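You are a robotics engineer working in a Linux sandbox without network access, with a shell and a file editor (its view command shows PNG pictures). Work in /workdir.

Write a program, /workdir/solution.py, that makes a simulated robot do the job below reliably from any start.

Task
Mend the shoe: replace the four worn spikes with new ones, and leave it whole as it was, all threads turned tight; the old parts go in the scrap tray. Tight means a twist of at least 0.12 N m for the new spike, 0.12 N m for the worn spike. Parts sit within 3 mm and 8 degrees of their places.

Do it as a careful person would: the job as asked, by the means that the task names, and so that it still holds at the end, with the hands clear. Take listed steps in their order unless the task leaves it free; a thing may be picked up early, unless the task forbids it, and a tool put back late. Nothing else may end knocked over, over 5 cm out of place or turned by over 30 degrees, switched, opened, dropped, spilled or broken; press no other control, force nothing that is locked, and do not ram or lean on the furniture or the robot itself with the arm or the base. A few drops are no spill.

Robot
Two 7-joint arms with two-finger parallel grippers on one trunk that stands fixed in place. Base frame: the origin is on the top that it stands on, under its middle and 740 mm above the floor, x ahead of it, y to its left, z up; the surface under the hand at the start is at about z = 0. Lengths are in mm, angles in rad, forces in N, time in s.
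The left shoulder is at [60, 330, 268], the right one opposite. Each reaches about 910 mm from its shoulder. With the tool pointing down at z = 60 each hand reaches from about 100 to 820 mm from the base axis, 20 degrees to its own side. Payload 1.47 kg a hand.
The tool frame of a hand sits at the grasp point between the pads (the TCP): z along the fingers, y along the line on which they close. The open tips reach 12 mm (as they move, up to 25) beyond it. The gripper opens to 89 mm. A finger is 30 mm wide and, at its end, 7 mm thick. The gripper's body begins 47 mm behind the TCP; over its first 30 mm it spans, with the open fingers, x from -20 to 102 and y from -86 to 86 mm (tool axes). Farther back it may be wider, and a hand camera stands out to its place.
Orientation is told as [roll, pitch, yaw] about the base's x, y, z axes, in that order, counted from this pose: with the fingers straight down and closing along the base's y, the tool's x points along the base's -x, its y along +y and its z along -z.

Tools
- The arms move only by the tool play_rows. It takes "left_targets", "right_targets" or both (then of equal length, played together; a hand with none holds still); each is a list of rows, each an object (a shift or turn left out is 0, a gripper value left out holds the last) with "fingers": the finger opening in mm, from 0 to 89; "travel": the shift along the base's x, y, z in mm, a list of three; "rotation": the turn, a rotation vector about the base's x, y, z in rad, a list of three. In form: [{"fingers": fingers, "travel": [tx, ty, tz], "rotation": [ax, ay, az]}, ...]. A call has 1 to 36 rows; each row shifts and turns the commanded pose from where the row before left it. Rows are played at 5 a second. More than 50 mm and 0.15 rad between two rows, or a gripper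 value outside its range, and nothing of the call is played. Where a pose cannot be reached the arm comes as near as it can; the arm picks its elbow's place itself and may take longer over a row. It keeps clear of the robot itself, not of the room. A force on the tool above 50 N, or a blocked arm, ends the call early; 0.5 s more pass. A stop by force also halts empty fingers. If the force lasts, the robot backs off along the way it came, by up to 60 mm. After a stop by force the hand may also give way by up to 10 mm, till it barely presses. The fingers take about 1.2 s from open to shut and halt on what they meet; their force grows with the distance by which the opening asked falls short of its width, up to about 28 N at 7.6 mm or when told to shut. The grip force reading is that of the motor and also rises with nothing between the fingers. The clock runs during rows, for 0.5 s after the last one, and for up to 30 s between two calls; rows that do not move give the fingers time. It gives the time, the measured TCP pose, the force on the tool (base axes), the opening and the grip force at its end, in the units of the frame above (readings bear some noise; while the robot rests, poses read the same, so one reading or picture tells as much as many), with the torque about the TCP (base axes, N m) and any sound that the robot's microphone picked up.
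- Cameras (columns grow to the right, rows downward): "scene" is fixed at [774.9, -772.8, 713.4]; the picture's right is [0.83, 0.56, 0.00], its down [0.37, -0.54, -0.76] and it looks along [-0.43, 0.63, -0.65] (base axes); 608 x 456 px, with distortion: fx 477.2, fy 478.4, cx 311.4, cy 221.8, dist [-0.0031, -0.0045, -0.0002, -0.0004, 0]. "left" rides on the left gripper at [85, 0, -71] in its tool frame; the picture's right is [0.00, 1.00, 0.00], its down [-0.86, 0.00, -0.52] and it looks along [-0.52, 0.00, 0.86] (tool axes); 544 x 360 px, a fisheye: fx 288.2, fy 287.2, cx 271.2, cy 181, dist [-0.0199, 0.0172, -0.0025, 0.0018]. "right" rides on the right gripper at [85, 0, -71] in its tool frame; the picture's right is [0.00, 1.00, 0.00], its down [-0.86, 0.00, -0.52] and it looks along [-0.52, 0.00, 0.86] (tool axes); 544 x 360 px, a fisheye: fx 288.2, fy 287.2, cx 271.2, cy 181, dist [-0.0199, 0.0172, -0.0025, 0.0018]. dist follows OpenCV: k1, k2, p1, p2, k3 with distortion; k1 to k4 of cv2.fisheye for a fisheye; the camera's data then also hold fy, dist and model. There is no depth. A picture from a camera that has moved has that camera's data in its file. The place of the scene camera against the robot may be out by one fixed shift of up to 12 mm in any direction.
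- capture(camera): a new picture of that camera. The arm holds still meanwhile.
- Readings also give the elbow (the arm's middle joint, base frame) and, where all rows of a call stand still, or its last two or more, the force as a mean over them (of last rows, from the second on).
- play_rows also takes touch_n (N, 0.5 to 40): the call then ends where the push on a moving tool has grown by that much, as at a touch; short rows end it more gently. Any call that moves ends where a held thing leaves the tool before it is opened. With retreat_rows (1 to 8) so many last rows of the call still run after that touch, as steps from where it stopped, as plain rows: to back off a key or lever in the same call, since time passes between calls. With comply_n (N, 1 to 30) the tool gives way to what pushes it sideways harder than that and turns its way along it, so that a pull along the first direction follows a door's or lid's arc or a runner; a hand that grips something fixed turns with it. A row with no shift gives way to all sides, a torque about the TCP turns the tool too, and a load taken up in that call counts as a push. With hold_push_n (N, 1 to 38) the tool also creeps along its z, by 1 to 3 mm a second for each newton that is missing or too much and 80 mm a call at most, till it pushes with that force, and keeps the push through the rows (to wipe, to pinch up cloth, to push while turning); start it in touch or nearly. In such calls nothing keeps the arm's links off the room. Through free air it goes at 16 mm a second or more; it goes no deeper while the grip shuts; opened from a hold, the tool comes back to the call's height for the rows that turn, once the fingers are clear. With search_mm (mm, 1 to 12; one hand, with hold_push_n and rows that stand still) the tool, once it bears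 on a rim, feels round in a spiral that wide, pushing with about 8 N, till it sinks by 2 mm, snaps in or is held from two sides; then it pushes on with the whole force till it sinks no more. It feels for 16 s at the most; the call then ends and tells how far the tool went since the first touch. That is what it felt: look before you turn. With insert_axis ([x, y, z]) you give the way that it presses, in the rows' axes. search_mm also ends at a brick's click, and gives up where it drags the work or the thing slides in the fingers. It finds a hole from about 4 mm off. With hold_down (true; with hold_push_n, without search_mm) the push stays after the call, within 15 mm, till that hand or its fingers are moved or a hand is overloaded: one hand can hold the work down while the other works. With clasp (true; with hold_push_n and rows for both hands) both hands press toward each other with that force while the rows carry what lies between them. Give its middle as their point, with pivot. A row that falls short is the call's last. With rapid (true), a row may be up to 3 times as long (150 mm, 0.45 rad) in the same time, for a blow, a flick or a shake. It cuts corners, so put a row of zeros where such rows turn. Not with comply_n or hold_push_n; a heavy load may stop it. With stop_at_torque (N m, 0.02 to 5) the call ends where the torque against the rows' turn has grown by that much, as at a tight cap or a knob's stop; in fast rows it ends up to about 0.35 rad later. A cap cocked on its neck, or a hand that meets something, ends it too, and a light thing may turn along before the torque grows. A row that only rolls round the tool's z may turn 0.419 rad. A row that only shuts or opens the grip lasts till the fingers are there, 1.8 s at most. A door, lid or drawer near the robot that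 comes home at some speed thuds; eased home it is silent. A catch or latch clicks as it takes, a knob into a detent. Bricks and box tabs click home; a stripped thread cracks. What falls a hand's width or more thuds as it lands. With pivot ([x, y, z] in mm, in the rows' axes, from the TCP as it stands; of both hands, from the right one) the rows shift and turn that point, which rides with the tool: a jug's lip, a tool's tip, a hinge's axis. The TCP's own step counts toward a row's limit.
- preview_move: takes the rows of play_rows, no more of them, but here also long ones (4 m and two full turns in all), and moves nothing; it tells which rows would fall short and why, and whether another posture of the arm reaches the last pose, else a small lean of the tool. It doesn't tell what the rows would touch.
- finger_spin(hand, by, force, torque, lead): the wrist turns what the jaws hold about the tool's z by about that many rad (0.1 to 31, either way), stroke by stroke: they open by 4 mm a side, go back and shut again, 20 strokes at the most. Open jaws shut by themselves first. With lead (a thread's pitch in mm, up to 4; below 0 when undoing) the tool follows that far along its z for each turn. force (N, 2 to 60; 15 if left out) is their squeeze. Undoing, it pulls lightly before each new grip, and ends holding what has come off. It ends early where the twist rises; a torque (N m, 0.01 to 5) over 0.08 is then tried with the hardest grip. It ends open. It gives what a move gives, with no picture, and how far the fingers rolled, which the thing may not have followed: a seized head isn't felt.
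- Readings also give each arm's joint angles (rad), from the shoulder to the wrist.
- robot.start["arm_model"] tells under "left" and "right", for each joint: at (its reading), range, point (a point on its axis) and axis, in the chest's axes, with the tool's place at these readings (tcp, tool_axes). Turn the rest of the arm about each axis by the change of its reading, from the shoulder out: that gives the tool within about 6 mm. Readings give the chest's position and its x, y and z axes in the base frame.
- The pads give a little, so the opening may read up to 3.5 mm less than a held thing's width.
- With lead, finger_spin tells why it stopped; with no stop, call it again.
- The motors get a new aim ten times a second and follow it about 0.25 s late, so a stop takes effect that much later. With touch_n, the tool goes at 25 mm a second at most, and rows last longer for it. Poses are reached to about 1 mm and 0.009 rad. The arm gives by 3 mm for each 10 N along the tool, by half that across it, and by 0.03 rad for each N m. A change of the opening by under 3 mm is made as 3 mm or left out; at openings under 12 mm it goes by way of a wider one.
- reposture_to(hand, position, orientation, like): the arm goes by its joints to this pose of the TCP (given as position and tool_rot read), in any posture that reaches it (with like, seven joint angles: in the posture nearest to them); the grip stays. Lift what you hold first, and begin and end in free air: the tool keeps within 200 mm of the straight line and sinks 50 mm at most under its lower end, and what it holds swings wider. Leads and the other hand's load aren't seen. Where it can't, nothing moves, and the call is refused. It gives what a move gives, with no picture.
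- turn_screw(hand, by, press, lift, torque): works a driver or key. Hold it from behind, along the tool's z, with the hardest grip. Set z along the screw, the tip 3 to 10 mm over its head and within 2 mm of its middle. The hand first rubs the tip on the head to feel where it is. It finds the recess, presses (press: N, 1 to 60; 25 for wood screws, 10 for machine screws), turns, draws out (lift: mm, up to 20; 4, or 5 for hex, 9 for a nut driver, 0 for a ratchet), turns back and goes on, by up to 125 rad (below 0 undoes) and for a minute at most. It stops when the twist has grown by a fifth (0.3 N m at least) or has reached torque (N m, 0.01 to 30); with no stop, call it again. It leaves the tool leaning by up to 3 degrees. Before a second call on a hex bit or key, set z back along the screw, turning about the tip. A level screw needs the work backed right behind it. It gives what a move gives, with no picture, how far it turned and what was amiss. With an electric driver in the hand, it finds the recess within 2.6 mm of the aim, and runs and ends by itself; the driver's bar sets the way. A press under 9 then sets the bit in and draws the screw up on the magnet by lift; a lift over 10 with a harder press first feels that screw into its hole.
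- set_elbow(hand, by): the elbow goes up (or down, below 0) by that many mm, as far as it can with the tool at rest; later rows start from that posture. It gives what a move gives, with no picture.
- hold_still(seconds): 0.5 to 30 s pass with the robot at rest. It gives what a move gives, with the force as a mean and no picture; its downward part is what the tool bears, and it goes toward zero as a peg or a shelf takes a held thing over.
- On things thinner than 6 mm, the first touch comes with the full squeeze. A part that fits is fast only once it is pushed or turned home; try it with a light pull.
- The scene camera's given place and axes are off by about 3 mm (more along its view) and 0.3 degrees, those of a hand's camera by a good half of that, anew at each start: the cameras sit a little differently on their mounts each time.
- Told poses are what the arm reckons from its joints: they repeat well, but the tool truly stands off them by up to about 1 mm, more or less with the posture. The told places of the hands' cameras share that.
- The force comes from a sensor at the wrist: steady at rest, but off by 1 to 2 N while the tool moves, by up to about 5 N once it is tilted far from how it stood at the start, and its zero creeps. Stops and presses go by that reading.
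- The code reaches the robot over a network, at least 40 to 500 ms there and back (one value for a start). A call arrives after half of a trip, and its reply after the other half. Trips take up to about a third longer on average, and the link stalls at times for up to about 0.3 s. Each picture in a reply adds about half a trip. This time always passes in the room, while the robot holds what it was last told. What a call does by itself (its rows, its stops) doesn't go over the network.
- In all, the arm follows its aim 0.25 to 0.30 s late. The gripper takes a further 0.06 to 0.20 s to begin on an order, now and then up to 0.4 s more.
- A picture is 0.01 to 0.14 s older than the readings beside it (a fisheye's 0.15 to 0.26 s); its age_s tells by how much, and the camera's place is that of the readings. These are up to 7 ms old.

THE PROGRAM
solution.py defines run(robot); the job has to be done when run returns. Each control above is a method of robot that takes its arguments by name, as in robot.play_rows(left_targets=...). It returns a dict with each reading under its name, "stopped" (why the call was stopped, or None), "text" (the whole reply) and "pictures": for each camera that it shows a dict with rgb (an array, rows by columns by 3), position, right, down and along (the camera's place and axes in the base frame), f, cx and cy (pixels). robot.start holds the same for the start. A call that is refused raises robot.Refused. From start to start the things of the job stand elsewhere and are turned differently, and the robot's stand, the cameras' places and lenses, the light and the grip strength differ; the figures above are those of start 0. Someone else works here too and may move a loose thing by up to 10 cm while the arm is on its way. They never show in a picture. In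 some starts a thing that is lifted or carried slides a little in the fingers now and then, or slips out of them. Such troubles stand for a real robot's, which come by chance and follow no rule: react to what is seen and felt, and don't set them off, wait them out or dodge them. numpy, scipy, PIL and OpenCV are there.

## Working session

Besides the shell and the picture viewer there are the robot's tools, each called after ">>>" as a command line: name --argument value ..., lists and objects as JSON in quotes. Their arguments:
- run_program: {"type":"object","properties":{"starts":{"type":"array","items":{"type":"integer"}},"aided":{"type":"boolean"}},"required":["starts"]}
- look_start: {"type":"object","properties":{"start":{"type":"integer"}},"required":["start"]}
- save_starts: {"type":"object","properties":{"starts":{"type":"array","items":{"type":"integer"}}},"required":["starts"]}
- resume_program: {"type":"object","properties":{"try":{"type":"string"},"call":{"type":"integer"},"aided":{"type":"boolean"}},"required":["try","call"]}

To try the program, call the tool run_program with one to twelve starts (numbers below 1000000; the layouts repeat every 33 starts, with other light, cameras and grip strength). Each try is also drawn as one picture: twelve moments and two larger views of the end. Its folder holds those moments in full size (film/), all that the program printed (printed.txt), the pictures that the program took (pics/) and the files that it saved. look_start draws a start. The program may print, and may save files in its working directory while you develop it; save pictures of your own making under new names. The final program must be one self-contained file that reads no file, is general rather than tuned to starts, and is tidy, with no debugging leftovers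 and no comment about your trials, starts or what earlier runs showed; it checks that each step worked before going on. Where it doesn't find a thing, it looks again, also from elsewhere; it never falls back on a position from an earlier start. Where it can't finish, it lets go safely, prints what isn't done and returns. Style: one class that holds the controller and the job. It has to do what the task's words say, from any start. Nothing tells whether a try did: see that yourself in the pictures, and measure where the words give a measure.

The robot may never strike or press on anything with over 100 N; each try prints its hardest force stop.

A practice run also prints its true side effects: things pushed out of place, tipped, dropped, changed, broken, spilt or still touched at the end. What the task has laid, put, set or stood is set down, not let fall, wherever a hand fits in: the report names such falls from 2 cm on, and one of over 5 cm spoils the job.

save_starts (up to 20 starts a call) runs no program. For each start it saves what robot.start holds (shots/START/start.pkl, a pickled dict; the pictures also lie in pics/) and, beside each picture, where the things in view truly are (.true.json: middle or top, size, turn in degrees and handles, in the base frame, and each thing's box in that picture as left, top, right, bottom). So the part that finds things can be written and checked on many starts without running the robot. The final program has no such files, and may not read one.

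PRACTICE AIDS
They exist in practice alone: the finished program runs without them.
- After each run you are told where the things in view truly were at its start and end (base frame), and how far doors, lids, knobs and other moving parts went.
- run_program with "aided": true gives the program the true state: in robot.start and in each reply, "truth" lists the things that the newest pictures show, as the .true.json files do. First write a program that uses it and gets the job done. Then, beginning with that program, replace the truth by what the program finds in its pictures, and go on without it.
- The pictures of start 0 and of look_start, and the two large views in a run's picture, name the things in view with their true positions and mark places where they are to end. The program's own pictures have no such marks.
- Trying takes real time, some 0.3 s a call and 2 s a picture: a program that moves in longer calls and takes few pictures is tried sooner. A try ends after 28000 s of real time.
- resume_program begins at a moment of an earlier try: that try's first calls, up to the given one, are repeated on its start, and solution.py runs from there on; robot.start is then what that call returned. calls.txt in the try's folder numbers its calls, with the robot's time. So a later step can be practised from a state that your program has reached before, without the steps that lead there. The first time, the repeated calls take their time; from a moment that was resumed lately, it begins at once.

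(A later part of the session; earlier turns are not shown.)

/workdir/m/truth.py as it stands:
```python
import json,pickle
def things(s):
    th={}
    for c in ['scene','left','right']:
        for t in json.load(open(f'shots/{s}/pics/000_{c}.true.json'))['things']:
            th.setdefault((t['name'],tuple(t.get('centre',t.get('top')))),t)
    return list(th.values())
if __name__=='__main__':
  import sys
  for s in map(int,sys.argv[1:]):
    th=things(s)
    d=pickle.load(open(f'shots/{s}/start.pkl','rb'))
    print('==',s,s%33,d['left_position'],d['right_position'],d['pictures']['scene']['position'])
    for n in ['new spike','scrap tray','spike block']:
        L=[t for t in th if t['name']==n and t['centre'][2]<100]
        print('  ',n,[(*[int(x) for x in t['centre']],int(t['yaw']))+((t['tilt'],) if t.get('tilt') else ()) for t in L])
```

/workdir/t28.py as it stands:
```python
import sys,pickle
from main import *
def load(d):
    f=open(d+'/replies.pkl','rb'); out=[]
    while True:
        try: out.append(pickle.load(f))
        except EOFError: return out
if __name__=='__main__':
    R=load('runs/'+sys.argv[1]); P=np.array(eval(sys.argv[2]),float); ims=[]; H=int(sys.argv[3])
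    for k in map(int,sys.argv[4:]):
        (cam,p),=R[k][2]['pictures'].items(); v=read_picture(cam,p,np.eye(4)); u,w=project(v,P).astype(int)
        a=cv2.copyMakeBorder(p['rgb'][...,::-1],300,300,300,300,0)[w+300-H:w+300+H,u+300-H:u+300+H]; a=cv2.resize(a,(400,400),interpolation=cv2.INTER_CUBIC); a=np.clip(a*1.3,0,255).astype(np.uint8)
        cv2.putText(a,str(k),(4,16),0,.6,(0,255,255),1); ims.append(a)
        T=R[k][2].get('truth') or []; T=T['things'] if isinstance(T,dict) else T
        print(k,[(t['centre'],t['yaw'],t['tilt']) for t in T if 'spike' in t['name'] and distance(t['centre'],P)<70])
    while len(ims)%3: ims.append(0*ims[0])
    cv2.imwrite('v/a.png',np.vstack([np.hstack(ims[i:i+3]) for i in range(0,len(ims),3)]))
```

```bash
cd /workdir && cat src/e_job.py; cat src/dev.py; cat lg.sh
```

```text
    # ------------------------------------------------------------------------------------------ handling

    def fetch(self, kind, hands):
        """Find a loose spike and pick it up."""
        self.search(lambda: self.loose[kind], f"a loose {kind} spike")
        here = self.tool()[:3, 3] if self.last_place is None else self.last_place
        misses = lambda point: sum(distance(point, place) < 30 for place in self.missed)
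        near = min(self.loose[kind], key=lambda point: 400 * misses(point) + 600 * (self.floors(point)[0] == TRAY_FLOOR)
                   + 10 * point[2] + distance(point, here))
        self.missed.append(near)
        views = [self.look_at(near, hands={hand: price / 2 for hand, price in hands.items()})]
        spike = self.locate(kind, near, views)
        while len(views) < 3 and (spike.misfit > 0.13 or len(views) < 2 and tilt(spike.pose) > 0.2):
            views.append(self.look_at(spike.pose[:3, 3], unlike=views))
            spike = self.locate(kind, spike.pose[:3, 3], views)
        for _ in range(3):
            if spike.misfit > 0.35:
                self.forget(kind, spike.pose[:3, 3])
                raise RuntimeError("what lies there doesn't look like a spike")
            self.target = spike.pose[:3, 3]
            plans = self.plan(grips(kind, spike.pose, spike.floor), hands)
            if not plans or misses(near) % 3 == 0:
                return self.shove(kind, spike)
            plan = self.go(plans)
            self.move(self.backed(plan.pose, HOVER))
            views = views[-2:] + [self.look()]
            before, spike = spike.pose, self.locate(kind, spike.pose[:3, 3], views)
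            grip = shifted(plan.pose, spike.pose[:3, 3] - before[:3, 3])
            agreed = distance(spike.pose[:3, 3], before[:3, 3]) < 6 and distance(spike.pose[:3, 2], before[:3, 2]) < 0.3
            if agreed and spike.misfit < 0.35 and self.hand_spare(grip[None])[0] > -8:
                self.pick_up(kind, spike.pose, grip)
                self.missed.pop()
                return
            self.withdraw()
        raise RuntimeError("the views of the spike don't agree")

    def forget(self, kind, place):
        self.loose[kind] = [point for point in self.loose[kind] if distance(point, place) > 10]

    def pick_up(self, kind, spike, grip):
        self.move(self.backed(grip, 20), exact=True)
        if self.feel_toward(grip, 1.5, 5) and distance(self.tool()[:3, 3], grip[:3, 3]) > 1.5:
            raise RuntimeError("a finger met something beside the spike")
        self.shut()
        inside = np.linalg.inv(self.tool()) @ spike
        inside[1, 3] = 0
        self.held, self.last_place = Record(kind=kind, inside=inside), None
        self.forget(kind, spike[:3, 3])
        self.withdraw()
        if kind == "new":
            self.look_in_hand()

    def ways_out(self, spike):
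        """Shifts by which a spike can slide, for each of 24 directions, priced by the room to grip it afterwards."""
        centre, solids = spike.pose[:3, 3], self.solids()
        kerbs = solids[(solids[:, 7] > spike.floor + 1) & (solids[:, 6] < spike.floor + 15)]
        standing = pose_at((*centre[:2], spike.floor + STEM_END))
        poses = np.array([grip.pose for grip in grips("new", standing, spike.floor)])
        ways = [[] for _ in range(24)]
        for side, length in product(range(24), (20, 35, 50)):
            way = length * direction(side * np.pi / 12)
            track = np.linspace(centre, centre + way, 10)
            clear = np.min([outline_distance(track, kerb) for kerb in kerbs], axis=0)
            if (clear.min() > min(clear[0], SPIKE_RADIUS) - 3 and self.on_bench(track[-1], 40)
                    and spike.floor in self.floors(track[-1])):
                share = np.clip(self.hand_spare(shifted(poses, way)) / 10 + 0.2, 0, 1).mean()
                ways[side].append((way, -2 * np.log(share + 0.001)))
        return ways

    def plan_shove(self, spike):
        ways = self.ways_out(spike)
        stands = stands_behind(np.append(spike.pose[:2, 3], spike.floor))
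        self.model_fingers(0)
        spare = self.hand_spare(np.array([stand.pose for stand in stands]))
        options = [Record(pose=shifted(stand.pose, 14 * UP), way=way, price=stand.price + price + abs(skew),
                          then=[shifted(stand.pose, share * way) for share in (0, 1 / 3, 2 / 3, 1)])
                   for stand, room in zip(stands, spare) if room >= 0
                   for skew in (0, 1, -1) for way, price in ways[(stand.side + skew) % 24]]
        options = sorted(options, key=lambda option: option.price)[:20000]
        if options:
            spare = self.hand_spare(np.array([option.then[-1] for option in options]))
            options = [option for option, room in zip(options, spare) if room >= 0]
        plans = self.plan(options, self.free_hands())
        self.model_fingers(OPEN)
        return plans

    def shove(self, kind, spike):
        """Where the open fingers have no room: bring the shut ones down behind a spike and push it into the open."""
        plan = self.go(self.plan_shove(spike))
        entry, centre = self.tool(), spike.pose[:3, 3]
        self.play([{"fingers": 0}])
        self.model_fingers(0)
        self.move(plan.pose, exact=True)
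        self.feel_toward(plan.then[0], 9)
        self.move(shifted(self.tool(), plan.way), step=3, touch_n=12)
        self.forget(kind, centre)
        self.last_place = centre + plan.way / 2
        self.loose[kind].append(self.last_place)
        for pose in (shifted(self.tool(), 12 * UP), plan.pose, entry):
            self.move(pose)
        self.release()

    def plan_put_down(self, spots, floor):
        """Plans to set the held spike down at one of the spots, each a point with its price."""
        options = []
        for price, pitch, height in put_downs(self.held.kind, self.held.inside)[:6]:
            for yaw in np.arange(12) * np.pi / 6:
                tool = tool_pose((0, 0, floor + height), yaw, pitch)
                ahead = (tool @ self.held.inside)[:3, 3]
                options += [Record(pose=shifted(tool, (spot - ahead) * (1, 1, 0)), price=price + extra) for spot, extra in spots]
        return self.plan(options, {self.hand: 0})

    def put_down(self, pose, leeway=9):
        """Lower the held spike till it touches, at most leeway above the pose; let go, and draw back."""
        self.move(shifted(pose, (leeway + 6) * UP))
        if not self.feel_toward(shifted(pose, -18 * UP), 21):
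            raise RuntimeError("the spike met no floor")
        if self.tool()[2, 3] > pose[2, 3] + leeway:
            raise RuntimeError("something is in the way of the spike")
        self.last_place = (self.tool() @ self.held.inside)[:3, 3]
        if self.held.kind == "new":
            self.loose["new"].append(self.last_place)
        self.release()
        self.move(self.backed(self.tool(), 20))
        self.withdraw()

    def set_aside(self, takers=HANDS):
        """Set the held spike on an open part of the bench, as upright as can be, to be gripped anew."""
        spots = carry(self.shoe, [(x, y, 0) for x in range(-500, 450, 35) for y in range(-300, 400, 35)])
        far = lambda solids: np.min([outline_distance(spots, solid) for solid in solids], axis=0)
        tall = np.concatenate([placed([*SHOE, *KEEP_OUT], self.shoe), STAND,
                               [(*arm.shoulder[:2], 0, 0, 0, 90, 0, 0) for arm in self.arms.values()]])
        room = np.min([far(tall) - 100, 2 * (far(self.solids()) - 50), -far(placed(BENCH, self.shoe)) - 90], axis=0)
        stretch = lambda hand: np.abs(distance(spots[:, :2], self.arms[hand].shoulder[:2]) - 420)
        stretch = np.maximum(stretch(self.hand), np.min([stretch(hand) for hand in takers], axis=0))
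        prices = crowding(room / 4) + (stretch / 170) ** 2 + distance(spots, self.tool()[:3, 3]) / 400
        best = [index for index in np.argsort(prices) if room[index] > 0][:10]
        self.put_down(self.go(self.plan_put_down([(spots[index], prices[index]) for index in best], 0)).pose)

    def scrap(self):
        """Lay the held worn spike in the tray."""
        for _ in range(4):
            self.search(lambda: self.boxes["tray"] is not None, "the scrap tray")
            tray = self.boxes["tray"]
            spots = [np.array([x, y, 0]) for x in range(-54, 55, 18) for y in range(-32, 33, 16)]
            nearest = lambda spot: min([distance(spot[:2], other[:2]) for other in self.scrapped], default=99)
            spots = [(carry(tray, spot), max(0, 45 - nearest(spot)) / 4) for spot in spots]
            plans = self.plan_put_down(spots, TRAY_FLOOR)
            if not plans:
                self.set_aside([hand for hand in HANDS if hand != self.hand])
                raise RuntimeError("this hand can't get into the tray")
            plan = self.go(plans)
            self.look()
            now = self.boxes["tray"]
            if now is not None and distance(now[:3, 3], tray[:3, 3]) < 12 and self.hand_spare(plan.pose[None])[0] > -4:
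                self.put_down(plan.pose, 14)
                self.scrapped.append(carry(np.linalg.inv(now), self.last_place))
                self.look()
                return
        raise RuntimeError("the tray doesn't stay where it was seen")

    # ------------------------------------------------------------------------------------------ screwing

    def plan_at_socket(self, socket, sense, hands):
        """Plans to turn a spike in a socket: sense 1 undoes, -1 does up. Short strokes are the last resort."""
        place = self.socket_at(socket, SEATED + TIP - 0.5)
        poses = np.array([tool_pose(place, yaw) for yaw in np.arange(24) * np.pi / 12])

        def plans(sweep):
            angles = np.linspace(0, sweep, 8)[1:]
            stroke = [rolled(poses, angle) for angle in angles] + [shifted(rolled(poses, angle), 15 * UP) for angle in angles[::-1]]
            return self.plan([Record(pose=pose, then=then, sweep=sweep, price=0)
                              for pose, then in zip(poses, np.swapaxes(stroke, 0, 1))], hands)

        return plans(sense * STROKE) or plans(sense * STROKE / 2)

    def over_socket(self, socket, plan, height):
        """The plan's pose, brought over the socket as it was last seen."""
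        return shifted(plan.pose, self.socket_at(socket, height) - plan.pose[:3, 3])

    def roll_back(self, pose):
        """Turn the tool back to where a stroke begins."""
        angle = wrapped(heading(pose) - heading(self.tool()))
        if abs(angle) > 0.1:
            self.twist(angle, 0.3)

    def straddle(self, socket, plan):
        """Lower the open fingers round a spike till they touch the sole; returns the pose in which to grip it."""
        self.move(self.over_socket(socket, plan, SOLE + TIP + 12), exact=True)
        touched = self.feel_toward(self.over_socket(socket, plan, SOLE + TIP - 7), 7.5)
        height = self.tool()[2, 3]
        if not touched or height > SOLE + TIP + 2.5:
            raise RuntimeError("the fingers didn't come down on the sole")
        return self.over_socket(socket, plan, height + 3.5)

    def grip_at(self, home):
        self.roll_back(home)
        if distance(self.tool()[:3, 3], home[:3, 3]) > 1:
            self.move(home, exact=True)
        self.shut()

    def leave_socket(self, plan):
        """Lift the tool clear, and draw it back turned as it came."""
        self.move(shifted(self.tool(), 12 * UP))
        self.roll_back(plan.pose)
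        self.withdraw()

    def lifts_off(self):
        """Pull lightly; tells whether the gripped spike came along. If not, the pull is eased again."""
        height = self.tool()[2, 3]
        self.play([{"travel": [0, 0, 1.3]}] * 3)
        if self.tool()[2, 3] - height > 2.2 and self.readings[self.hand + "_grip_width"] > 17:
            return True
        self.play([{"travel": [0, 0, -3.9]}, {"fingers": OPEN}])
        return False

    def unscrew(self, socket, kind):
        plan = self.go(self.plan_at_socket(socket, 1, dict.fromkeys(self.able[socket], 0)))
        self.look()
        home = self.straddle(socket, plan)
        for _ in range(int(7 * np.pi / plan.sweep)):
            self.grip_at(home)
            self.twist(plan.sweep, 0.2)
            if self.lifts_off():
                self.state[socket] = "empty"
                self.held = Record(kind=kind, inside=pose_at((0, 0, TIP - BITE - 1), (np.pi, 0, 0)))
                return self.leave_socket(plan)
        raise RuntimeError("the spike doesn't come out")

    def insert(self, socket):
        """Start the held new spike in its thread, or set it down for a better grip."""
        if self.hand not in self.able[socket] or not upright_in(self.held.inside):
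            return self.set_aside(self.able[socket])
        plan = self.go(self.plan_at_socket(socket, -1, {self.hand: 0}))
        for _ in range(3):
            self.move(self.over_socket(socket, plan, SOLE + self.held.inside[2, 3] + STEM_END + 14))
            self.look_in_hand()
            if not upright_in(self.held.inside):
                break
            if self.start_thread(socket, plan):
                self.state[socket], self.turned[socket] = "started", -plan.sweep
                return self.tighten(socket, plan)
            self.move(shifted(self.tool(), 10 * UP))
            self.roll_back(plan.pose)
        self.withdraw()
        self.set_aside(self.able[socket])
        raise RuntimeError("the new spike didn't start in its thread")

    def start_thread(self, socket, plan):
        """Feel the stem into the socket and turn it under a light push; lets go if it then holds against a pull."""
        stem = carry(plan.pose @ self.held.inside, -STEM_END * UP)
        mouth = shifted(plan.pose, self.socket_at(socket, SOLE) - stem)
        self.move(shifted(mouth, 8 * UP), exact=True)
        if not self.feel_toward(shifted(mouth, -8 * UP), 11):
            return False
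        self.play([{}] * 2, hold_push_n=8, search_mm=5)
        pivot = (self.socket_at(socket) - self.tool()[:3, 3]) * (1, 1, 0)
        self.play([{"travel": [0, 0, -1.5]}])
        self.twist(plan.sweep, 0.14, pivot=(pivot * (np.linalg.norm(pivot) > 1.5)).tolist())
        self.play([{"travel": [0, 0, 1.0]}])
        return not self.lifts_off()

    def tighten(self, socket, plan=None):
        """Screw a started spike home: briskly till it is snug, then with a new grip slowly up to the full twist."""
        if plan is None:
            plan = self.go(self.plan_at_socket(socket, -1, dict.fromkeys(self.able[socket], 0)))
            self.look()
        else:
            self.move(shifted(self.tool(), 5 * UP))
            self.roll_back(plan.pose)
        home, snug, tight = self.straddle(socket, plan), False, False
        while not tight and self.turned[socket] < 7 * np.pi:
            self.grip_at(home)
            begun = heading(self.tool())
            if snug:
                tight, snug = self.twist(-0.9, 0.03, stop_at_torque=TIGHT), False
            else:
                snug = self.twist(plan.sweep, 0.14, stop_at_torque=SNUG)
            self.turned[socket] += wrapped(begun - heading(self.tool()))
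            self.release()
        self.state[socket] = "tight" if tight and self.turned[socket] > LEAST_TURN else "amiss"
        self.leave_socket(plan)
        if self.state[socket] == "amiss":
            raise RuntimeError("the new spike jams early" if tight else "the new spike turns and doesn't get tight")

    # ------------------------------------------------------------------------------------------- the job

    def find_shoe(self):
        """Place the shoe by the pattern of its spikes; if it is hidden, turn the hands' cameras round."""
        views = [read_picture(camera, picture, np.eye(4)) for camera, picture in self.robot.start["pictures"].items()]
        for self.hand in HANDS * 4:
            score, shoe = max((match_sole(view) for view in views), key=lambda match: match[0])
            if score > 5.5:
                self.shoe = shoe
                for view in views:
                    self.study(view)
                return
            arm = self.arms[self.hand]
            self.play([{"rotation": [0, 0, -np.copysign(0.2, arm.axes[6, 2] * arm.at[6])]}] * 5)
            views = [self.capture(self.hand), self.capture("scene")]
        raise RuntimeError("the shoe is nowhere to be seen")

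    def inspect_sole(self, hands, least):
        """Look at the sole from several sides, till a spike has been seen in each socket that should hold one."""
        self.seen, views = {}, []
        filled = [socket for socket in range(len(SOCKETS)) if self.state.get(socket) != "empty"]
        while len(views) < 6:
            unseen = [socket for socket in filled if socket not in self.seen]
            if len(views) >= least and not unseen:
                break
            middle = np.mean([self.socket_at(socket) for socket in unseen or filled], axis=0)
            views.append(self.look_at(middle, unlike=views, ranges=(230, 280), hands=hands))

    def prepare(self):
        if self.shoe is None:
            self.find_shoe()
        for self.hand in HANDS:
            self.release()
            self.park()
        for socket in range(len(SOCKETS)):
            self.able[socket] = [hand for hand in HANDS
                                 if self.plan_at_socket(socket, 1, {hand: 0}) and self.plan_at_socket(socket, -1, {hand: 0})]
        lead = max(HANDS, key=lambda hand: (sum(hand in hands for hands in self.able.values()),
                                            -abs(distance(self.socket_at(3)[:2], self.arms[hand].shoulder[:2]) - 430)))
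        self.inspect_sole({lead: 0}, 3)
        if len(self.seen) < len(SOCKETS):
            raise RuntimeError("some of the shoe's spikes can't be made out")
        self.state = {socket: "worn" if kind == "worn" else "sound" for socket, kind in sorted(self.seen.items())}
        self.worn = [socket for socket, state in self.state.items() if state == "worn"]

    def strays(self):
        """How many worn spikes are out of the shoe, and neither in the hand nor known to be in the tray."""
        out = sum(self.state[socket] != "worn" for socket in self.worn)
        return max(0, out - len(self.scrapped) - bool(self.held and self.held.kind == "worn"))

    def recover_stray(self):
        self.search(lambda: self.loose["worn"] or not self.strays(), "a worn spike")
        if self.strays():
            self.fetch("worn", self.free_hands())

    def check(self):
        """Look over the tray and the sole, and take the hand clear."""
        if self.boxes["tray"] is not None:
            self.look_at(self.boxes["tray"][:3, 3], ranges=(270, 340))
        self.inspect_sole(self.free_hands(), 1)
        self.park()
        self.checked = True

    def steps(self):
        """What can be done now, most urgent first: (name, action, how often it may be tried)."""
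        sockets = lambda wanted: [socket for socket, state in self.state.items() if state == wanted]
        if not self.state:
            yield "getting ready", self.prepare, 3
        elif self.held and self.held.kind == "worn":
            yield f"laying worn spike {len(self.scrapped) + 1} in the tray", self.scrap, 8
        elif self.held:
            for socket in sockets("empty"):
                yield f"starting a new spike in socket {socket + 1}", partial(self.insert, socket), 14
        else:
            for socket in sockets("started"):
                yield f"tightening the spike in socket {socket + 1}", partial(self.tighten, socket), 4
            for socket in sockets("amiss"):
                yield f"taking the new spike out of socket {socket + 1}", partial(self.unscrew, socket, "new"), 3
            if self.strays():
                yield f"finding worn spike {len(self.scrapped) + 1}", self.recover_stray, 6
            for socket in sockets("empty"):
                hands = {hand: 2.5 * (hand not in self.able[socket]) for hand in HANDS}
                yield f"fetching a new spike for socket {socket + 1}", partial(self.fetch, "new", hands), 16
            for socket in sockets("worn"):
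                yield f"unscrewing the worn spike in socket {socket + 1}", partial(self.unscrew, socket, "worn"), 4
        if self.held:
            yield "setting the spike down", self.set_aside, 6
        elif self.state and not self.checked:
            yield "checking the work", self.check, 4

    def attempt(self, name, action):
        print(f"{name.capitalize()}.")
        self.variety = min(0.05 + 0.6 * self.failures[name] + 0.2 * max(0, self.tries[name] - 3), 2)
        self.tries[name] += 1
        self.checked = False
        try:
            action()
        except (RuntimeError, self.robot.Refused) as trouble:
            print(f"  That failed: {trouble}.")
            self.failures[name] += 1
            self.back_off()
        self.target = None

    def back_off(self):
        """After a failure: let go of what is fast, draw back, and see how things stand."""
        for _ in range(2 if self.shoe is not None else 0):
            try:
                if not self.held:
                    self.release()
                self.withdraw()
                self.look("scene")
                self.look()
                return
            except (RuntimeError, self.robot.Refused) as trouble:
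                print(f"  While backing off: {trouble}.")

    def report(self):
        left = [f"socket {socket + 1} is {state}" for socket, state in self.state.items() if state not in ("tight", "sound")]
        left += [f"no new spike is seen in socket {socket + 1}" for socket, state in self.state.items()
                 if state == "tight" and self.seen.get(socket) != "new"]
        left += [f"{self.strays()} worn spike(s) not seen in the tray"] if self.strays() else []
        left += [] if self.state else ["the shoe was not inspected"]
        print("Not done: " + "; ".join(left) + "." if left else
              f"Done: {len(self.worn)} spikes replaced and tight, the worn ones are in the tray.")

    def work(self):
        while step := next((step for step in self.steps() if self.tries[step[0]] < step[2]), None):
            self.attempt(*step[:2])
        self.report()


def run(robot):
    Cobbler(robot).work()


# ---- development wrapper ----
import pickle, traceback, inspect
np.set_printoptions(precision=2, suppress=True, linewidth=200)
LOG = open("log.txt", "w")
def log(*a): print(*a, file=LOG, flush=True)

class Tap:
    def __init__(s, robot):
        s.robot, s.start, s.Refused, s.n, s.pics = robot, robot.start, robot.Refused, 0, 0
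        s.f = open("replies.pkl", "wb"); pickle.dump(dict(robot.start), s.f); s.truth = robot.start.get("truth"); s.time = 0
    def __getattr__(s, name):
        def call(**kw):
            s.n += 1
            who = ">".join([f.function for f in inspect.stack(0)[1:6] if f.function not in ("play", "attempt", "work", "wrapped_")][::-1][-3:])
            try:
                o = getattr(s.robot, name)(**kw)
            except s.Refused as e:
                log(s.n, who, name, "REFUSED", e); pickle.dump(("refused", str(e), kw), s.f); s.f.flush(); raise
            pickle.dump((name, kw, dict(o)), s.f); s.f.flush()
            if name == "capture":
                s.truth = o.get("truth"); log(s.n, who, "capture", kw["camera"]); return o
            h = kw.get("hand") or ("left" if "left_targets" in kw else "right")
            rows = kw.get(h + "_targets")
            what = "" if rows is None else "%dx%s" % (len(rows), {k: np.round(v, 2).tolist() for k, v in rows[0].items() if np.any(np.abs(v) > 0.004) or k == "fingers"})
            extra = [l for l in o["text"].split("\n") if l and not l.startswith(("left_", "right_", "chest", "time", "right joints", "left joints", "truth"))]
            s.time = o["time"]
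            log(s.n, who, h[0], what, {k: v for k, v in kw.items() if k not in ("hand", "position", "orientation", "like", h + "_targets")} or "",
                "t", o["time"], "p", o[h + "_position"], "r", o[h + "_tool_rot"], "F", o[h + "_force"], "Tz", o[h + "_torque"][2], "w", o[h + "_grip_width"],
                ("q %s" % o[h + "_joint angles"]) if rows is None else "", [e[:160] for e in extra] or "")
            return o
        return call

def near_truth(c, name, p):
    T = [t for t in (c.robot.truth or []) if t["name"] == name] if not isinstance(c.robot.truth, dict) else [t for t in c.robot.truth["things"] if t["name"] == name]
    if not T: return ""
    t = min(T, key=lambda t: distance(t["centre"], p))
    return "truth %s tilt %s err %s" % (t["centre"], t.get("tilt"), np.array(p) - t["centre"])

def after(name, fn):
    old = getattr(Cobbler, name)
    def wrapped_(c, *a, **k):
        r = old(c, *a, **k); fn(c, r, *a); return r
    setattr(Cobbler, name, wrapped_)

after("study", lambda c, r, v: log("   shoe", c.shoe[:2, 3], "%.2f" % np.degrees(heading(c.shoe)), "".join((c.seen.get(k) or "-")[0] for k in range(8)), len(c.sightings),
      "tray", None if c.boxes["tray"] is None else (c.boxes["tray"][:2, 3], round(np.degrees(heading(c.boxes["tray"])))), "block", None if c.boxes["block"] is None else c.boxes["block"][:2, 3],
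      "new", [p.round().tolist() for p in c.loose["new"]], "worn", [p.round().tolist() for p in c.loose["worn"]], "scr", len(c.scrapped)))
after("locate", lambda c, r, kind, near, views: log("   locate", len(views), r.pose[:3, 3], "tilt %.0f misfit %.3f floor %s" % (np.degrees(tilt(r.pose)), r.misfit, r.floor), near_truth(c, kind + " spike", r.pose[:3, 3])))
after("look_in_hand", lambda c, r: log("   inside", c.held.inside[:3, 3], "axis", c.held.inside[:3, 2], near_truth(c, "new spike", (c.tool() @ c.held.inside)[:3, 3])))
_attempt = Cobbler.attempt
def attempt(c, name, action):
    log("==", name); n = c.failures[name]; _attempt(c, name, action)
    if c.failures[name] > n: log("== FAILED")
Cobbler.attempt = attempt
_print = print
def print(*a, **k):
    if k: return _print(*a, **k)
    _print(*a, file=LOG, flush=True)
    if not str(a[0]).endswith(tuple("%d." % i for i in range(9)) + ("tray.", "ready.", "sole.")) or str(a[0]).startswith(("Done", "Not", " ")): _print(*a)

def run(robot):
    tap = Tap(robot)
    try:
        Cobbler(tap).work()
    except Exception:
        traceback.print_exc(); log(traceback.format_exc())
    _print("sim time", tap.time, "calls", tap.n, "cpu %.0f" % time.process_time())
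# lg.sh run from to : compact log
sed -n "$2,$3p" runs/$1/log.txt | grep -v -E "^(Fetching|Starting|Laying|Unscrewing|Getting|Tight)" | sed -E 's/shoe .* new \[/new [/; s/ worn \[\] scr [0-9]//; s/travel><genexpr>>swing/sw/; s/look>capture capture/LOOK/; s/; the commanded pose.*//; s/\.0([],])/\1/g; s/ Tz [-0-9.]+//; s/stopped in row ([0-9]+) .... ?t? hand.: /STOP \1 /; s/the force on the tool changed by as much as was asked/touch/; s/ r \[[^]]*\]//' | cut -c1-${4:-210}
```

```bash
cd /workdir && sed -n 322,375p runs/017_start26/log.txt | cut -c1-420; cat t33.py; ls runs/017_start26 runs/017_start26/film
```

```text
239 grip_at>roll_back>twist l 7x{'rotation': [0.0, 0.0, -0.3], 'travel': [0.0, 0.0, -0.14]}  t 450.3 p [157.9, 30.5, 166.6] r [0.0, 0.007, 1.044] F [0.0, 0.3, 0.1] Tz 0.0 w 35.5  
240 unscrew>grip_at>shut l 1x{'fingers': 0}  t 451.6 p [158.1, 30.3, 166.8] r [0.0, 0.007, 1.045] F [0.9, -0.3, 0.2] Tz -0.01 w 24.7  
241 unscrew>twist l 11x{'rotation': [0.0, 0.0, 0.19], 'travel': [0.0, 0.0, 0.09]}  t 454.5 p [158.0, 30.4, 167.8] r [0.004, 0.005, -3.138] F [0.0, 0.1, 0.4] Tz 0.0 w 24.7  
242 unscrew>lifts_off l 3x{'travel': [0.0, 0.0, 1.3]}  t 455.8 p [157.8, 30.7, 171.7] r [0.004, 0.005, -3.14] F [0.0, 0.3, -0.2] Tz -0.01 w 24.7  
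243 unscrew>leave_socket>move l 1x{'travel': [0.0, 0.0, 12.0]}  t 456.9 p [157.9, 30.6, 184.3] r [0.004, 0.005, -3.14] F [0.0, 0.1, -0.2] Tz -0.01 w 24.7  
244 leave_socket>roll_back>twist l 7x{'rotation': [0.0, 0.0, -0.3], 'travel': [0.0, 0.0, -0.14]}  t 459.0 p [158.4, 30.7, 182.7] r [0.003, 0.0, 1.042] F [-0.1, 0.1, 0.3] Tz 0.0 w 24.7  
245 unscrew>leave_socket>withdraw l 2x{'travel': [0.03, -0.02, 10.0]}  t 460.1 p [158.1, 30.7, 203.4] r [0.002, 0.003, 1.047] F [-0.2, 0.3, 0.0] Tz 0.0 w 24.7  
== laying worn spike 3 in the tray
Laying worn spike 3 in the tray.
246 travel><genexpr>>swing l   t 461.6 p [190.4, 59.0, 203.2] r [0.046, -0.049, 1.119] F [0.2, -0.3, 0.2] Tz -0.01 w 24.7 q [-0.855, 0.942, 2.204, 2.52, -0.695, 1.429, -0.239] 
247 travel><genexpr>>swing l   t 463.8 p [344.8, 280.6, 145.7] r [0.297, 0.129, 0.865] F [0.1, 0.2, -0.1] Tz 0.01 w 24.7 q [-1.518, 0.923, 1.89, 2.442, -0.731, 1.532, -1.401] 
248 travel><genexpr>>swing l   t 465.2 p [202.9, 150.4, 112.0] r [0.0, 0.178, 0.523] F [0.2, 0.5, -0.3] Tz 0.0 w 24.7 q [-1.337, 1.351, 1.991, 2.894, -0.955, 1.368, -1.065] 
249 scrap>look>capture capture left
   shoe [ 193.17 -171.45] -89.91 nnnnnwnw 49 tray (array([188.13, 165.51]), -132) block [ 189.8  -305.38] new [[276.0, -361.0, 7.0], [148.0, -209.0, 7.0]] worn [] scr 2
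250 scrap>put_down>move l 4x{'travel': [-2.9, -1.78, -14.82]}  t 468.1 p [192.3, 143.7, 53.2] r [-0.002, 0.176, 0.523] F [0.1, 0.1, 0.3] Tz 0.01 w 24.7  ['stops so far: 1, the hardest at 50 N', 'stopped in row 4 (left hand): the force on the tool passed its limit at 50 N (the readings are from after the stop); the commanded pose is now the measured one']
  That failed: stopped in row 4 (left hand): the force on the tool passed its limit at 50 N (the readings are from after the stop); the commanded pose is now the measured one.
251 back_off>withdraw l 12x{'travel': [2.76, 1.64, 18.05]}  t 471.4 p [226.0, 162.2, 270.8] r [-0.002, 0.177, 0.525] F [0.4, 0.5, 0.0] Tz 0.0 w 24.7  ['stops so far: 1, the hardest at 50 N']
252 back_off>look>capture capture scene
   shoe [ 193.17 -171.45] -89.91 nnnnnwnw 49 tray (array([188.13, 165.51]), -132) block [ 189.8  -305.38] new [[276.0, -361.0, 7.0], [148.0, -209.0, 7.0]] worn [] scr 2
253 back_off>look>capture capture left
   shoe [ 193.12 -171.43] -89.92 nnnnnwnw 53 tray (array([188.15, 165.24]), -131) block [ 189.8  -305.38] new [[276.0, -361.0, 7.0], [148.0, -209.0, 7.0]] worn [] scr 2
== FAILED
== laying worn spike 3 in the tray
Laying worn spike 3 in the tray.
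254 travel><genexpr>>swing l   t 474.6 p [227.3, 159.6, 188.6] r [0.051, -0.339, 0.347] F [0.3, 0.1, 0.1] Tz 0.0 w 24.7 q [-0.977, 1.269, 2.372, 2.77, -0.96, 1.796, -0.901] ['stops so far: 1, the hardest at 50 N']
255 travel><genexpr>>swing l   t 475.9 p [221.7, 147.2, 157.8] r [0.004, 0.152, 0.536] F [0.3, 0.5, -0.1] Tz 0.01 w 24.7 q [-1.237, 1.396, 2.117, 2.768, -0.869, 1.518, -1.021] ['stops so far: 1, the hardest at 50 N']
256 travel><genexpr>>swing l   t 476.9 p [203.8, 149.8, 111.6] r [0.002, 0.173, 0.527] F [0.0, 0.3, -0.2] Tz 0.0 w 24.7 q [-1.332, 1.346, 1.993, 2.892, -0.958, 1.368, -1.058] ['stops so far: 1, the hardest at 50 N']
257 scrap>look>capture capture left
   shoe [ 193.12 -171.41] -89.91 nnnnnwnw 54 tray (array([187.44, 164.92]), -131) block [ 189.8  -305.38] new [[276.0, -361.0, 7.0], [148.0, -209.0, 7.0]] worn [] scr 2
258 scrap>put_down>move l 4x{'travel': [-3.04, -1.69, -14.72]}  t 479.8 p [192.4, 143.6, 53.8] r [-0.007, 0.18, 0.518] F [0.2, -0.5, 0.2] Tz -0.02 w 24.7  ['stops so far: 2, the hardest at 50 N', 'stopped in row 4 (left hand): the force on the tool passed its limit at 50 N (the readings are from after the stop); the commanded pose is now the measured one']
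  That failed: stopped in row 4 (left hand): the force on the tool passed its limit at 50 N (the readings are from after the stop); the commanded pose is now the measured one.
259 back_off>withdraw l 12x{'travel': [2.79, 1.74, 18.04]}  t 483.1 p [225.7, 163.8, 270.3] r [-0.005, 0.178, 0.52] F [0.1, 0.1, -0.2] Tz 0.0 w 24.7  ['stops so far: 2, the hardest at 50 N']
260 back_off>look>capture capture scene
   shoe [ 193.12 -171.41] -89.91 nnnnnwnw 54 tray (array([187.44, 164.92]), -131) block [ 189.8  -305.38] new [[276.0, -361.0, 7.0], [148.0, -209.0, 7.0]] worn [] scr 2
261 back_off>look>capture capture left
   shoe [ 193.16 -171.41] -89.89 nnnnnwnw 58 tray (array([187.99, 165.07]), -131) block [ 189.8  -305.38] new [[276.0, -361.0, 7.0], [148.0, -209.0, 7.0]] worn [] scr 2
== FAILED
== laying worn spike 3 in the tray
Laying worn spike 3 in the tray.
262 travel><genexpr>>swing l   t 486.0 p [227.3, 159.4, 188.5] r [0.051, -0.338, 0.345] F [0.2, 0.0, 0.3] Tz -0.01 w 24.7 q [-0.976, 1.271, 2.372, 2.77, -0.962, 1.796, -0.901] ['stops so far: 2, the hardest at 50 N']
263 travel><genexpr>>swing l   t 487.6 p [200.7, 165.0, 91.1] r [-0.002, 0.347, 0.522] F [0.6, 0.2, -0.2] Tz 0.01 w 24.7 q [-1.473, 1.415, 1.815, 2.906, -0.969, 1.351, -1.234] ['stops so far: 2, the hardest at 50 N']
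264 scrap>look>capture capture left
   shoe [ 193.16 -171.41] -89.89 nnnnnwnw 58 tray (array([187.99, 165.07]), -131) block [ 189.8  -305.38] new [[276.0, -361.0, 7.0], [148.0, -209.0, 7.0]] worn [] scr 2
265 scrap>put_down>move l 3x{'travel': [-6.05, -3.27, -12.33]}  t 490.2 p [181.8, 155.9, 53.5] r [0.0, 0.349, 0.524] F [0.2, 0.6, -0.1] Tz 0.02 w 24.7  ['stops so far: 2, the hardest at 50 N']
266 scrap>put_down>feel_toward l 25x{'travel': [0.03, -0.03, -1.5]} {'touch_n': 3.0} t 494.3 p [182.2, 155.1, 34.2] r [0.0, 0.349, 0.524] F [0.6, 0.6, 0.2] Tz 0.02 w 24.7  ['stops so far: 2, the hardest at 50 N', "stopped in row 15 (left hand): the force on the tool changed by as much as was asked; the commanded pose now lies on the row's line, as far along as the tool go"]
267 scrap>put_down>release l 1x{'fingers': 36.0}  t 495.6 p [182.2, 155.1, 34.1] r [0.0, 0.351, 0.524] F [0.4, 0.5, 0.1] Tz 0.02 w 35.5  ['stops so far: 2, the hardest at 50 N']
  That failed: the arm has no room for a move.
268 back_off>release l 1x{'fingers': 36.0}  t 496.5 p [182.2, 155.1, 34.1] r [0.0, 0.35, 0.524] F [-0.1, 0.3, 0.1] Tz 0.03 w 35.5  ['stops so far: 2, the hardest at 50 N']
269 back_off>withdraw l 2x{'travel': [2.97, 1.72, 9.39]}  t 497.6 p [188.1, 158.8, 53.2] r [0.0, 0.35, 0.524] F [0.3, 0.2, -0.2] Tz 0.01 w 35.5  ['stops so far: 2, the hardest at 50 N']
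270 back_off>look>capture capture scene
   shoe [ 193.16 -171.41] -89.90 nnnnnwnw 63 tray (array([187.99, 165.07]), -131) block [ 189.8  -305.38] new [[275.0, -361.0, 7.0], [148.0, -209.0, 7.0]] worn [] scr 2
271 back_off>look>capture capture left
   shoe [ 193.16 -171.41] -89.90 nnnnnwnw 63 tray (array([187.99, 165.07]), -131) block [ 189.8  -305.38] new [[275.0, -361.0, 7.0], [148.0, -209.0, 7.0]] worn [] scr 3
== FAILED
from t28 import *
np.set_printoptions(precision=1,suppress=True,linewidth=200)
R=load('runs/'+sys.argv[1]); arms={h:model_arm(R[0],h) for h in HANDS}
for k in map(int,sys.argv[2:]):
    r=R[k]; kw=r[1]; h=kw.get('hand') or ('left' if 'left_targets' in kw else 'right'); o=HANDS[h=='left']; arm=arms[h]
    q=np.array(r[2][h+'_joint angles']); C=ball_centres(arm,q[None])[0]; O=np.c_[ball_centres(arms[o],np.array([r[2][o+'_joint angles']]))[0],arms[o].radius]
    print(k,h,q,r[2][o+'_joint angles'],kw.get(h+'_targets',[0])[0])
    for nm,B in(('mast',MAST),('other',O)):
        d=ball_distance(C,B)-arm.radius; d[arm.link<2]=999; i=d.argmin(); j=(distance(B[:,:3],C[i])-B[:,3]).argmin()
        print('   ',nm,'%.0f'%d[i],'L',arm.link[i],'r',arm.radius[i],C[i],'to',B[j], arms[o].link[j] if nm=='other' else '')
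    own=np.c_[C,arm.radius][arm.link==0]; d=ball_distance(C,own)-arm.radius; d[arm.link<5]=999; i=d.argmin(); print('    own %.0f'%d[i],arm.link[i],arm.radius[i],C[i],r[2][h+'_grip_width'],'short' in r[2]['text'])
    d=solid_distance(C,STAND)-arm.radius; i=d.argmin(); print('    stand %.0f'%d[i],arm.link[i],arm.radius[i],C[i])
runs/017_start26:
calls.txt
film
film.png
log.txt
pics
printed.txt
replies.pkl
solution.py

runs/017_start26/film:
00_0s.png
01_47s.png
02_81s.png
03_136s.png
04_189s.png
05_266s.png
06_361s.png
07_484s.png
08_616s.png
09_753s.png
10_864s.png
11_994s.png
```

```bash
cd /workdir && python t33.py 017_start26 248 250 258 263 265 266; cat t28.py; cat t32.py; ls runs/017_start26/pics | sed -n 1,200p | tr '\n' ' '
```

```text
248 left [-1.3  1.4  2.   2.9 -1.   1.4 -1.1] [2.498, 0.443, 0.902, 1.286, -0.035, 1.433, -2.426] 0
    mast 156 L 7 r 21.0 [141.  114.8 205.6] to [-18.2   0.  176.   21. ] 
    other 374 L 7 r 21.0 [141.  114.8 205.6] to [  65.9 -321.8  267.9   52. ] 1
    own 114 7 11.0 [180.  205.5 154.7] 24.7 False
    stand 68 1 52.0 [ 50.2 332.5 267.9]
250 left [-1.2  1.6  1.7  2.9 -1.4  1.6 -0.9] [2.498, 0.443, 0.902, 1.286, -0.035, 1.433, -2.426] {'travel': [-2.897202698482097, -1.7763904034946734, -14.818770877422711], 'rotation': [0.0004331596035530197, -0.0007507734410872355, 0.00014969374962367938]}
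    mast 134 L 7 r 21.0 [130.5 108.6 147. ] to [ -3.4   0.  110.   21. ] 
    other 375 L 7 r 21.0 [130.5 108.6 147. ] to [  59.9 -329.8  147.9   48. ] 0
    own 112 7 11.0 [169.8 199.3  96.3] 24.7 False
    stand 68 1 52.0 [ 50.5 333.5 267.9]
258 left [-1.2  1.6  1.7  2.9 -1.4  1.6 -0.9] [2.498, 0.443, 0.904, 1.286, -0.035, 1.433, -2.426] {'travel': [-3.0371611903822355, -1.6936723481021687, -14.71877087742271], 'rotation': [-0.0006182524059557752, 8.460151497375941e-05, -0.0007638589962778833]}
    mast 134 L 7 r 21.0 [129.4 108.8 147.9] to [ -3.4   0.  110.   21. ] 
    other 375 L 7 r 21.0 [129.4 108.8 147.9] to [  59.9 -329.8  147.9   48. ] 0
    own 112 7 11.0 [169.2 198.9  96.5] 24.7 False
    stand 68 1 52.0 [ 50.5 333.5 267.9]
263 left [-1.5  1.4  1.8  2.9 -1.   1.4 -1.2] [2.498, 0.443, 0.904, 1.286, -0.035, 1.433, -2.426] 0
    mast 178 L 7 r 21.0 [152.7 138.3 195.4] to [-13.3   0.  154.   21. ] 
    other 401 L 7 r 21.0 [152.7 138.3 195.4] to [  65.9 -321.8  267.9   52. ] 1
    own 105 7 11.0 [183.6 224.1 131.9] 24.7 False
    stand 68 1 52.0 [ 49.9 331.2 267.9]
265 left [-1.4  1.7  1.6  2.9 -1.3  1.5 -1.1] [2.498, 0.443, 0.904, 1.286, -0.035, 1.433, -2.426] {'travel': [-6.054939556061356, -3.2746364017130247, -12.32579411015575], 'rotation': [0.00019915442566999014, 0.0009095490689882239, 0.0003055585932546392]}
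    mast 153 L 7 r 21.0 [135.  128.8 158.8] to [ -8.3   0.  132.   21. ] 
    other 396 L 7 r 21.0 [135.  128.8 158.8] to [  65.9 -321.8  267.9   52. ] 1
    own 98 7 11.0 [165.4 214.6  95.2] 24.7 False
    stand 68 1 52.0 [ 50.  331.8 267.9]
266 left [-1.4  2.   1.4  2.9 -1.5  1.8 -1.1] [2.498, 0.443, 0.904, 1.286, -0.035, 1.433, -2.426] {'travel': [0.029407253272636352, -0.028956368205563195, -1.4950952932186903], 'rotation': [-1.3174655811024013e-06, 2.2808604922181863e-06, -1.6048976062252022e-05]}
    mast 149 L 7 r 21.0 [134.9 128.2 139.2] to [ -3.4   0.  110.   21. ] 
    other 395 L 7 r 21.0 [134.9 128.2 139.2] to [  59.9 -329.8  147.9   48. ] 0
    own 98 7 11.0 [165.3 214.1  75.6] 24.7 False
    stand 68 1 52.0 [ 50.  331.4 267.9]
import sys,pickle
from main import *
def load(d):
    f=open(d+'/replies.pkl','rb'); out=[]
    while True:
        try: out.append(pickle.load(f))
        except EOFError: return out
if __name__=='__main__':
    R=load('runs/'+sys.argv[1]); P=np.array(eval(sys.argv[2]),float); ims=[]; H=int(sys.argv[3])
    for k in map(int,sys.argv[4:]):
        (cam,p),=R[k][2]['pictures'].items(); v=read_picture(cam,p,np.eye(4)); u,w=project(v,P).astype(int)
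        a=cv2.copyMakeBorder(p['rgb'][...,::-1],300,300,300,300,0)[w+300-H:w+300+H,u+300-H:u+300+H]; a=cv2.resize(a,(400,400),interpolation=cv2.INTER_CUBIC); a=np.clip(a*1.3,0,255).astype(np.uint8)
        cv2.putText(a,str(k),(4,16),0,.6,(0,255,255),1); ims.append(a)
        T=R[k][2].get('truth') or []; T=T['things'] if isinstance(T,dict) else T
        print(k,[(t['centre'],t['yaw'],t['tilt']) for t in T if 'spike' in t['name'] and distance(t['centre'],P)<70])
    while len(ims)%3: ims.append(0*ims[0])
    cv2.imwrite('v/a.png',np.vstack([np.hstack(ims[i:i+3]) for i in range(0,len(ims),3)]))
# overlay of the shoe model on pictures: t32.py run:call ...
from t28 import *
from cam import shoepose
from truth import things
ims=[]
for a in sys.argv[1:]:
    d,k=a.split(':'); R=load('runs/'+d); (cam,p),=R[int(k)][2]['pictures'].items(); v=read_picture(cam,p,np.eye(4))
    o,h=shoepose(things(int(d.split('start')[1]))); shoe=pose_at((*o,0),h*UP)
    im=np.clip((p['rgb'][...,::-1]/255.)**.6*255,0,255).astype(np.uint8); im=cv2.resize(im,None,fx=1.5,fy=1.5,interpolation=cv2.INTER_CUBIC)[:540,:816].copy()
    g=np.stack(np.meshgrid(np.arange(0,v.size[0],1/1.5),np.arange(0,v.size[1],1/1.5)),-1)[:540,:816]; W=rays(v,g); O=v.pose[:3,3]
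    for sol,col in((placed(SHOE,shoe),(0,255,0)),(placed(FOOT_PLATE,shoe),(255,0,255))):
        m=np.zeros(g.shape[:2],bool)
        for z in np.arange(0.1,139,4.9):
            P=O+W*((z-O[2])/np.minimum(W[...,2:],-1e-3)); 
            for s in sol:
                if s[6]<=z<=s[7]: m|=outline_distance(P,s)<0
        cs,_=cv2.findContours(m.astype(np.uint8),cv2.RETR_LIST,cv2.CHAIN_APPROX_NONE); cv2.drawContours(im,cs,-1,col,1)
    ims.append(im)
while len(ims)%2: ims.append(0*ims[0])
cv2.imwrite('v/a.png',np.vstack([np.hstack(ims[i:i+2]) for i in range(0,len(ims),2)]))
000_left.json 000_left.png 000_right.json 000_right.png 000_scene.json 000_scene.png 020_left.json 020_left.png 023_left.json 023_left.png 025_left.json 025_left.png 028_left.json 028_left.png 058_left.json 058_left.png 065_left.json 065_left.png 072_left.json 072_left.png 075_left.json 075_left.png 081_left.json 081_left.png 095_left.json 095_left.png 098_left.json 098_left.png 105_left.json 105_left.png 108_left.json 108_left.png 120_scene.json 120_scene.png 121_left.json 121_left.png 123_left.json 123_left.png 126_left.json 126_left.png 132_left.json 132_left.png 135_left.json 135_left.png 170_left.json 170_left.png 198_left.json 198_left.png 204_left.json 204_left.png 211_left.json 211_left.png 214_scene.json 214_scene.png 215_left.json 215_left.png 220_left.json 220_left.png 223_left.json 223_left.png 229_left.json 229_left.png 233_left.json 233_left.png 265_left.json 265_left.png 289_left.json 289_left.png 292_scene.json 292_scene.png 293_left.json 293_left.png 297_left.json 297_left.png 300_scene.json 300_scene.png 301_left.json 301_left.png 304_left.json 304_left.png 310_scene.json 310_scene.png 311_left.json 311_left.png 316_left.json 316_left.png 319_left.json 319_left.png 325_left.json 325_left.png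 333_left.json 333_left.png 336_left.json 336_left.png 341_left.json 341_left.png 345_left.json 345_left.png 377_left.json 377_left.png 407_left.json 407_left.png 413_left.json 413_left.png 419_left.json 419_left.png 423_scene.json 423_scene.png 424_left.json 424_left.png 426_left.json 426_left.png 431_scene.json 431_scene.png 432_left.json 432_left.png 435_left.json 435_left.png 439_scene.json 439_scene.png 440_left.json 440_left.png 443_left.json 443_left.png 464_left.json 464_left.png 480_left.json 480_left.png 485_left.json 485_left.png 490_left.json 490_left.png 501_left.json 501_left.png 504_left.json 504_left.png 510_left.json 510_left.png 513_left.json 513_left.png 545_left.json 545_left.png 547_left.json 547_left.png 549_left.json 549_left.png 
```

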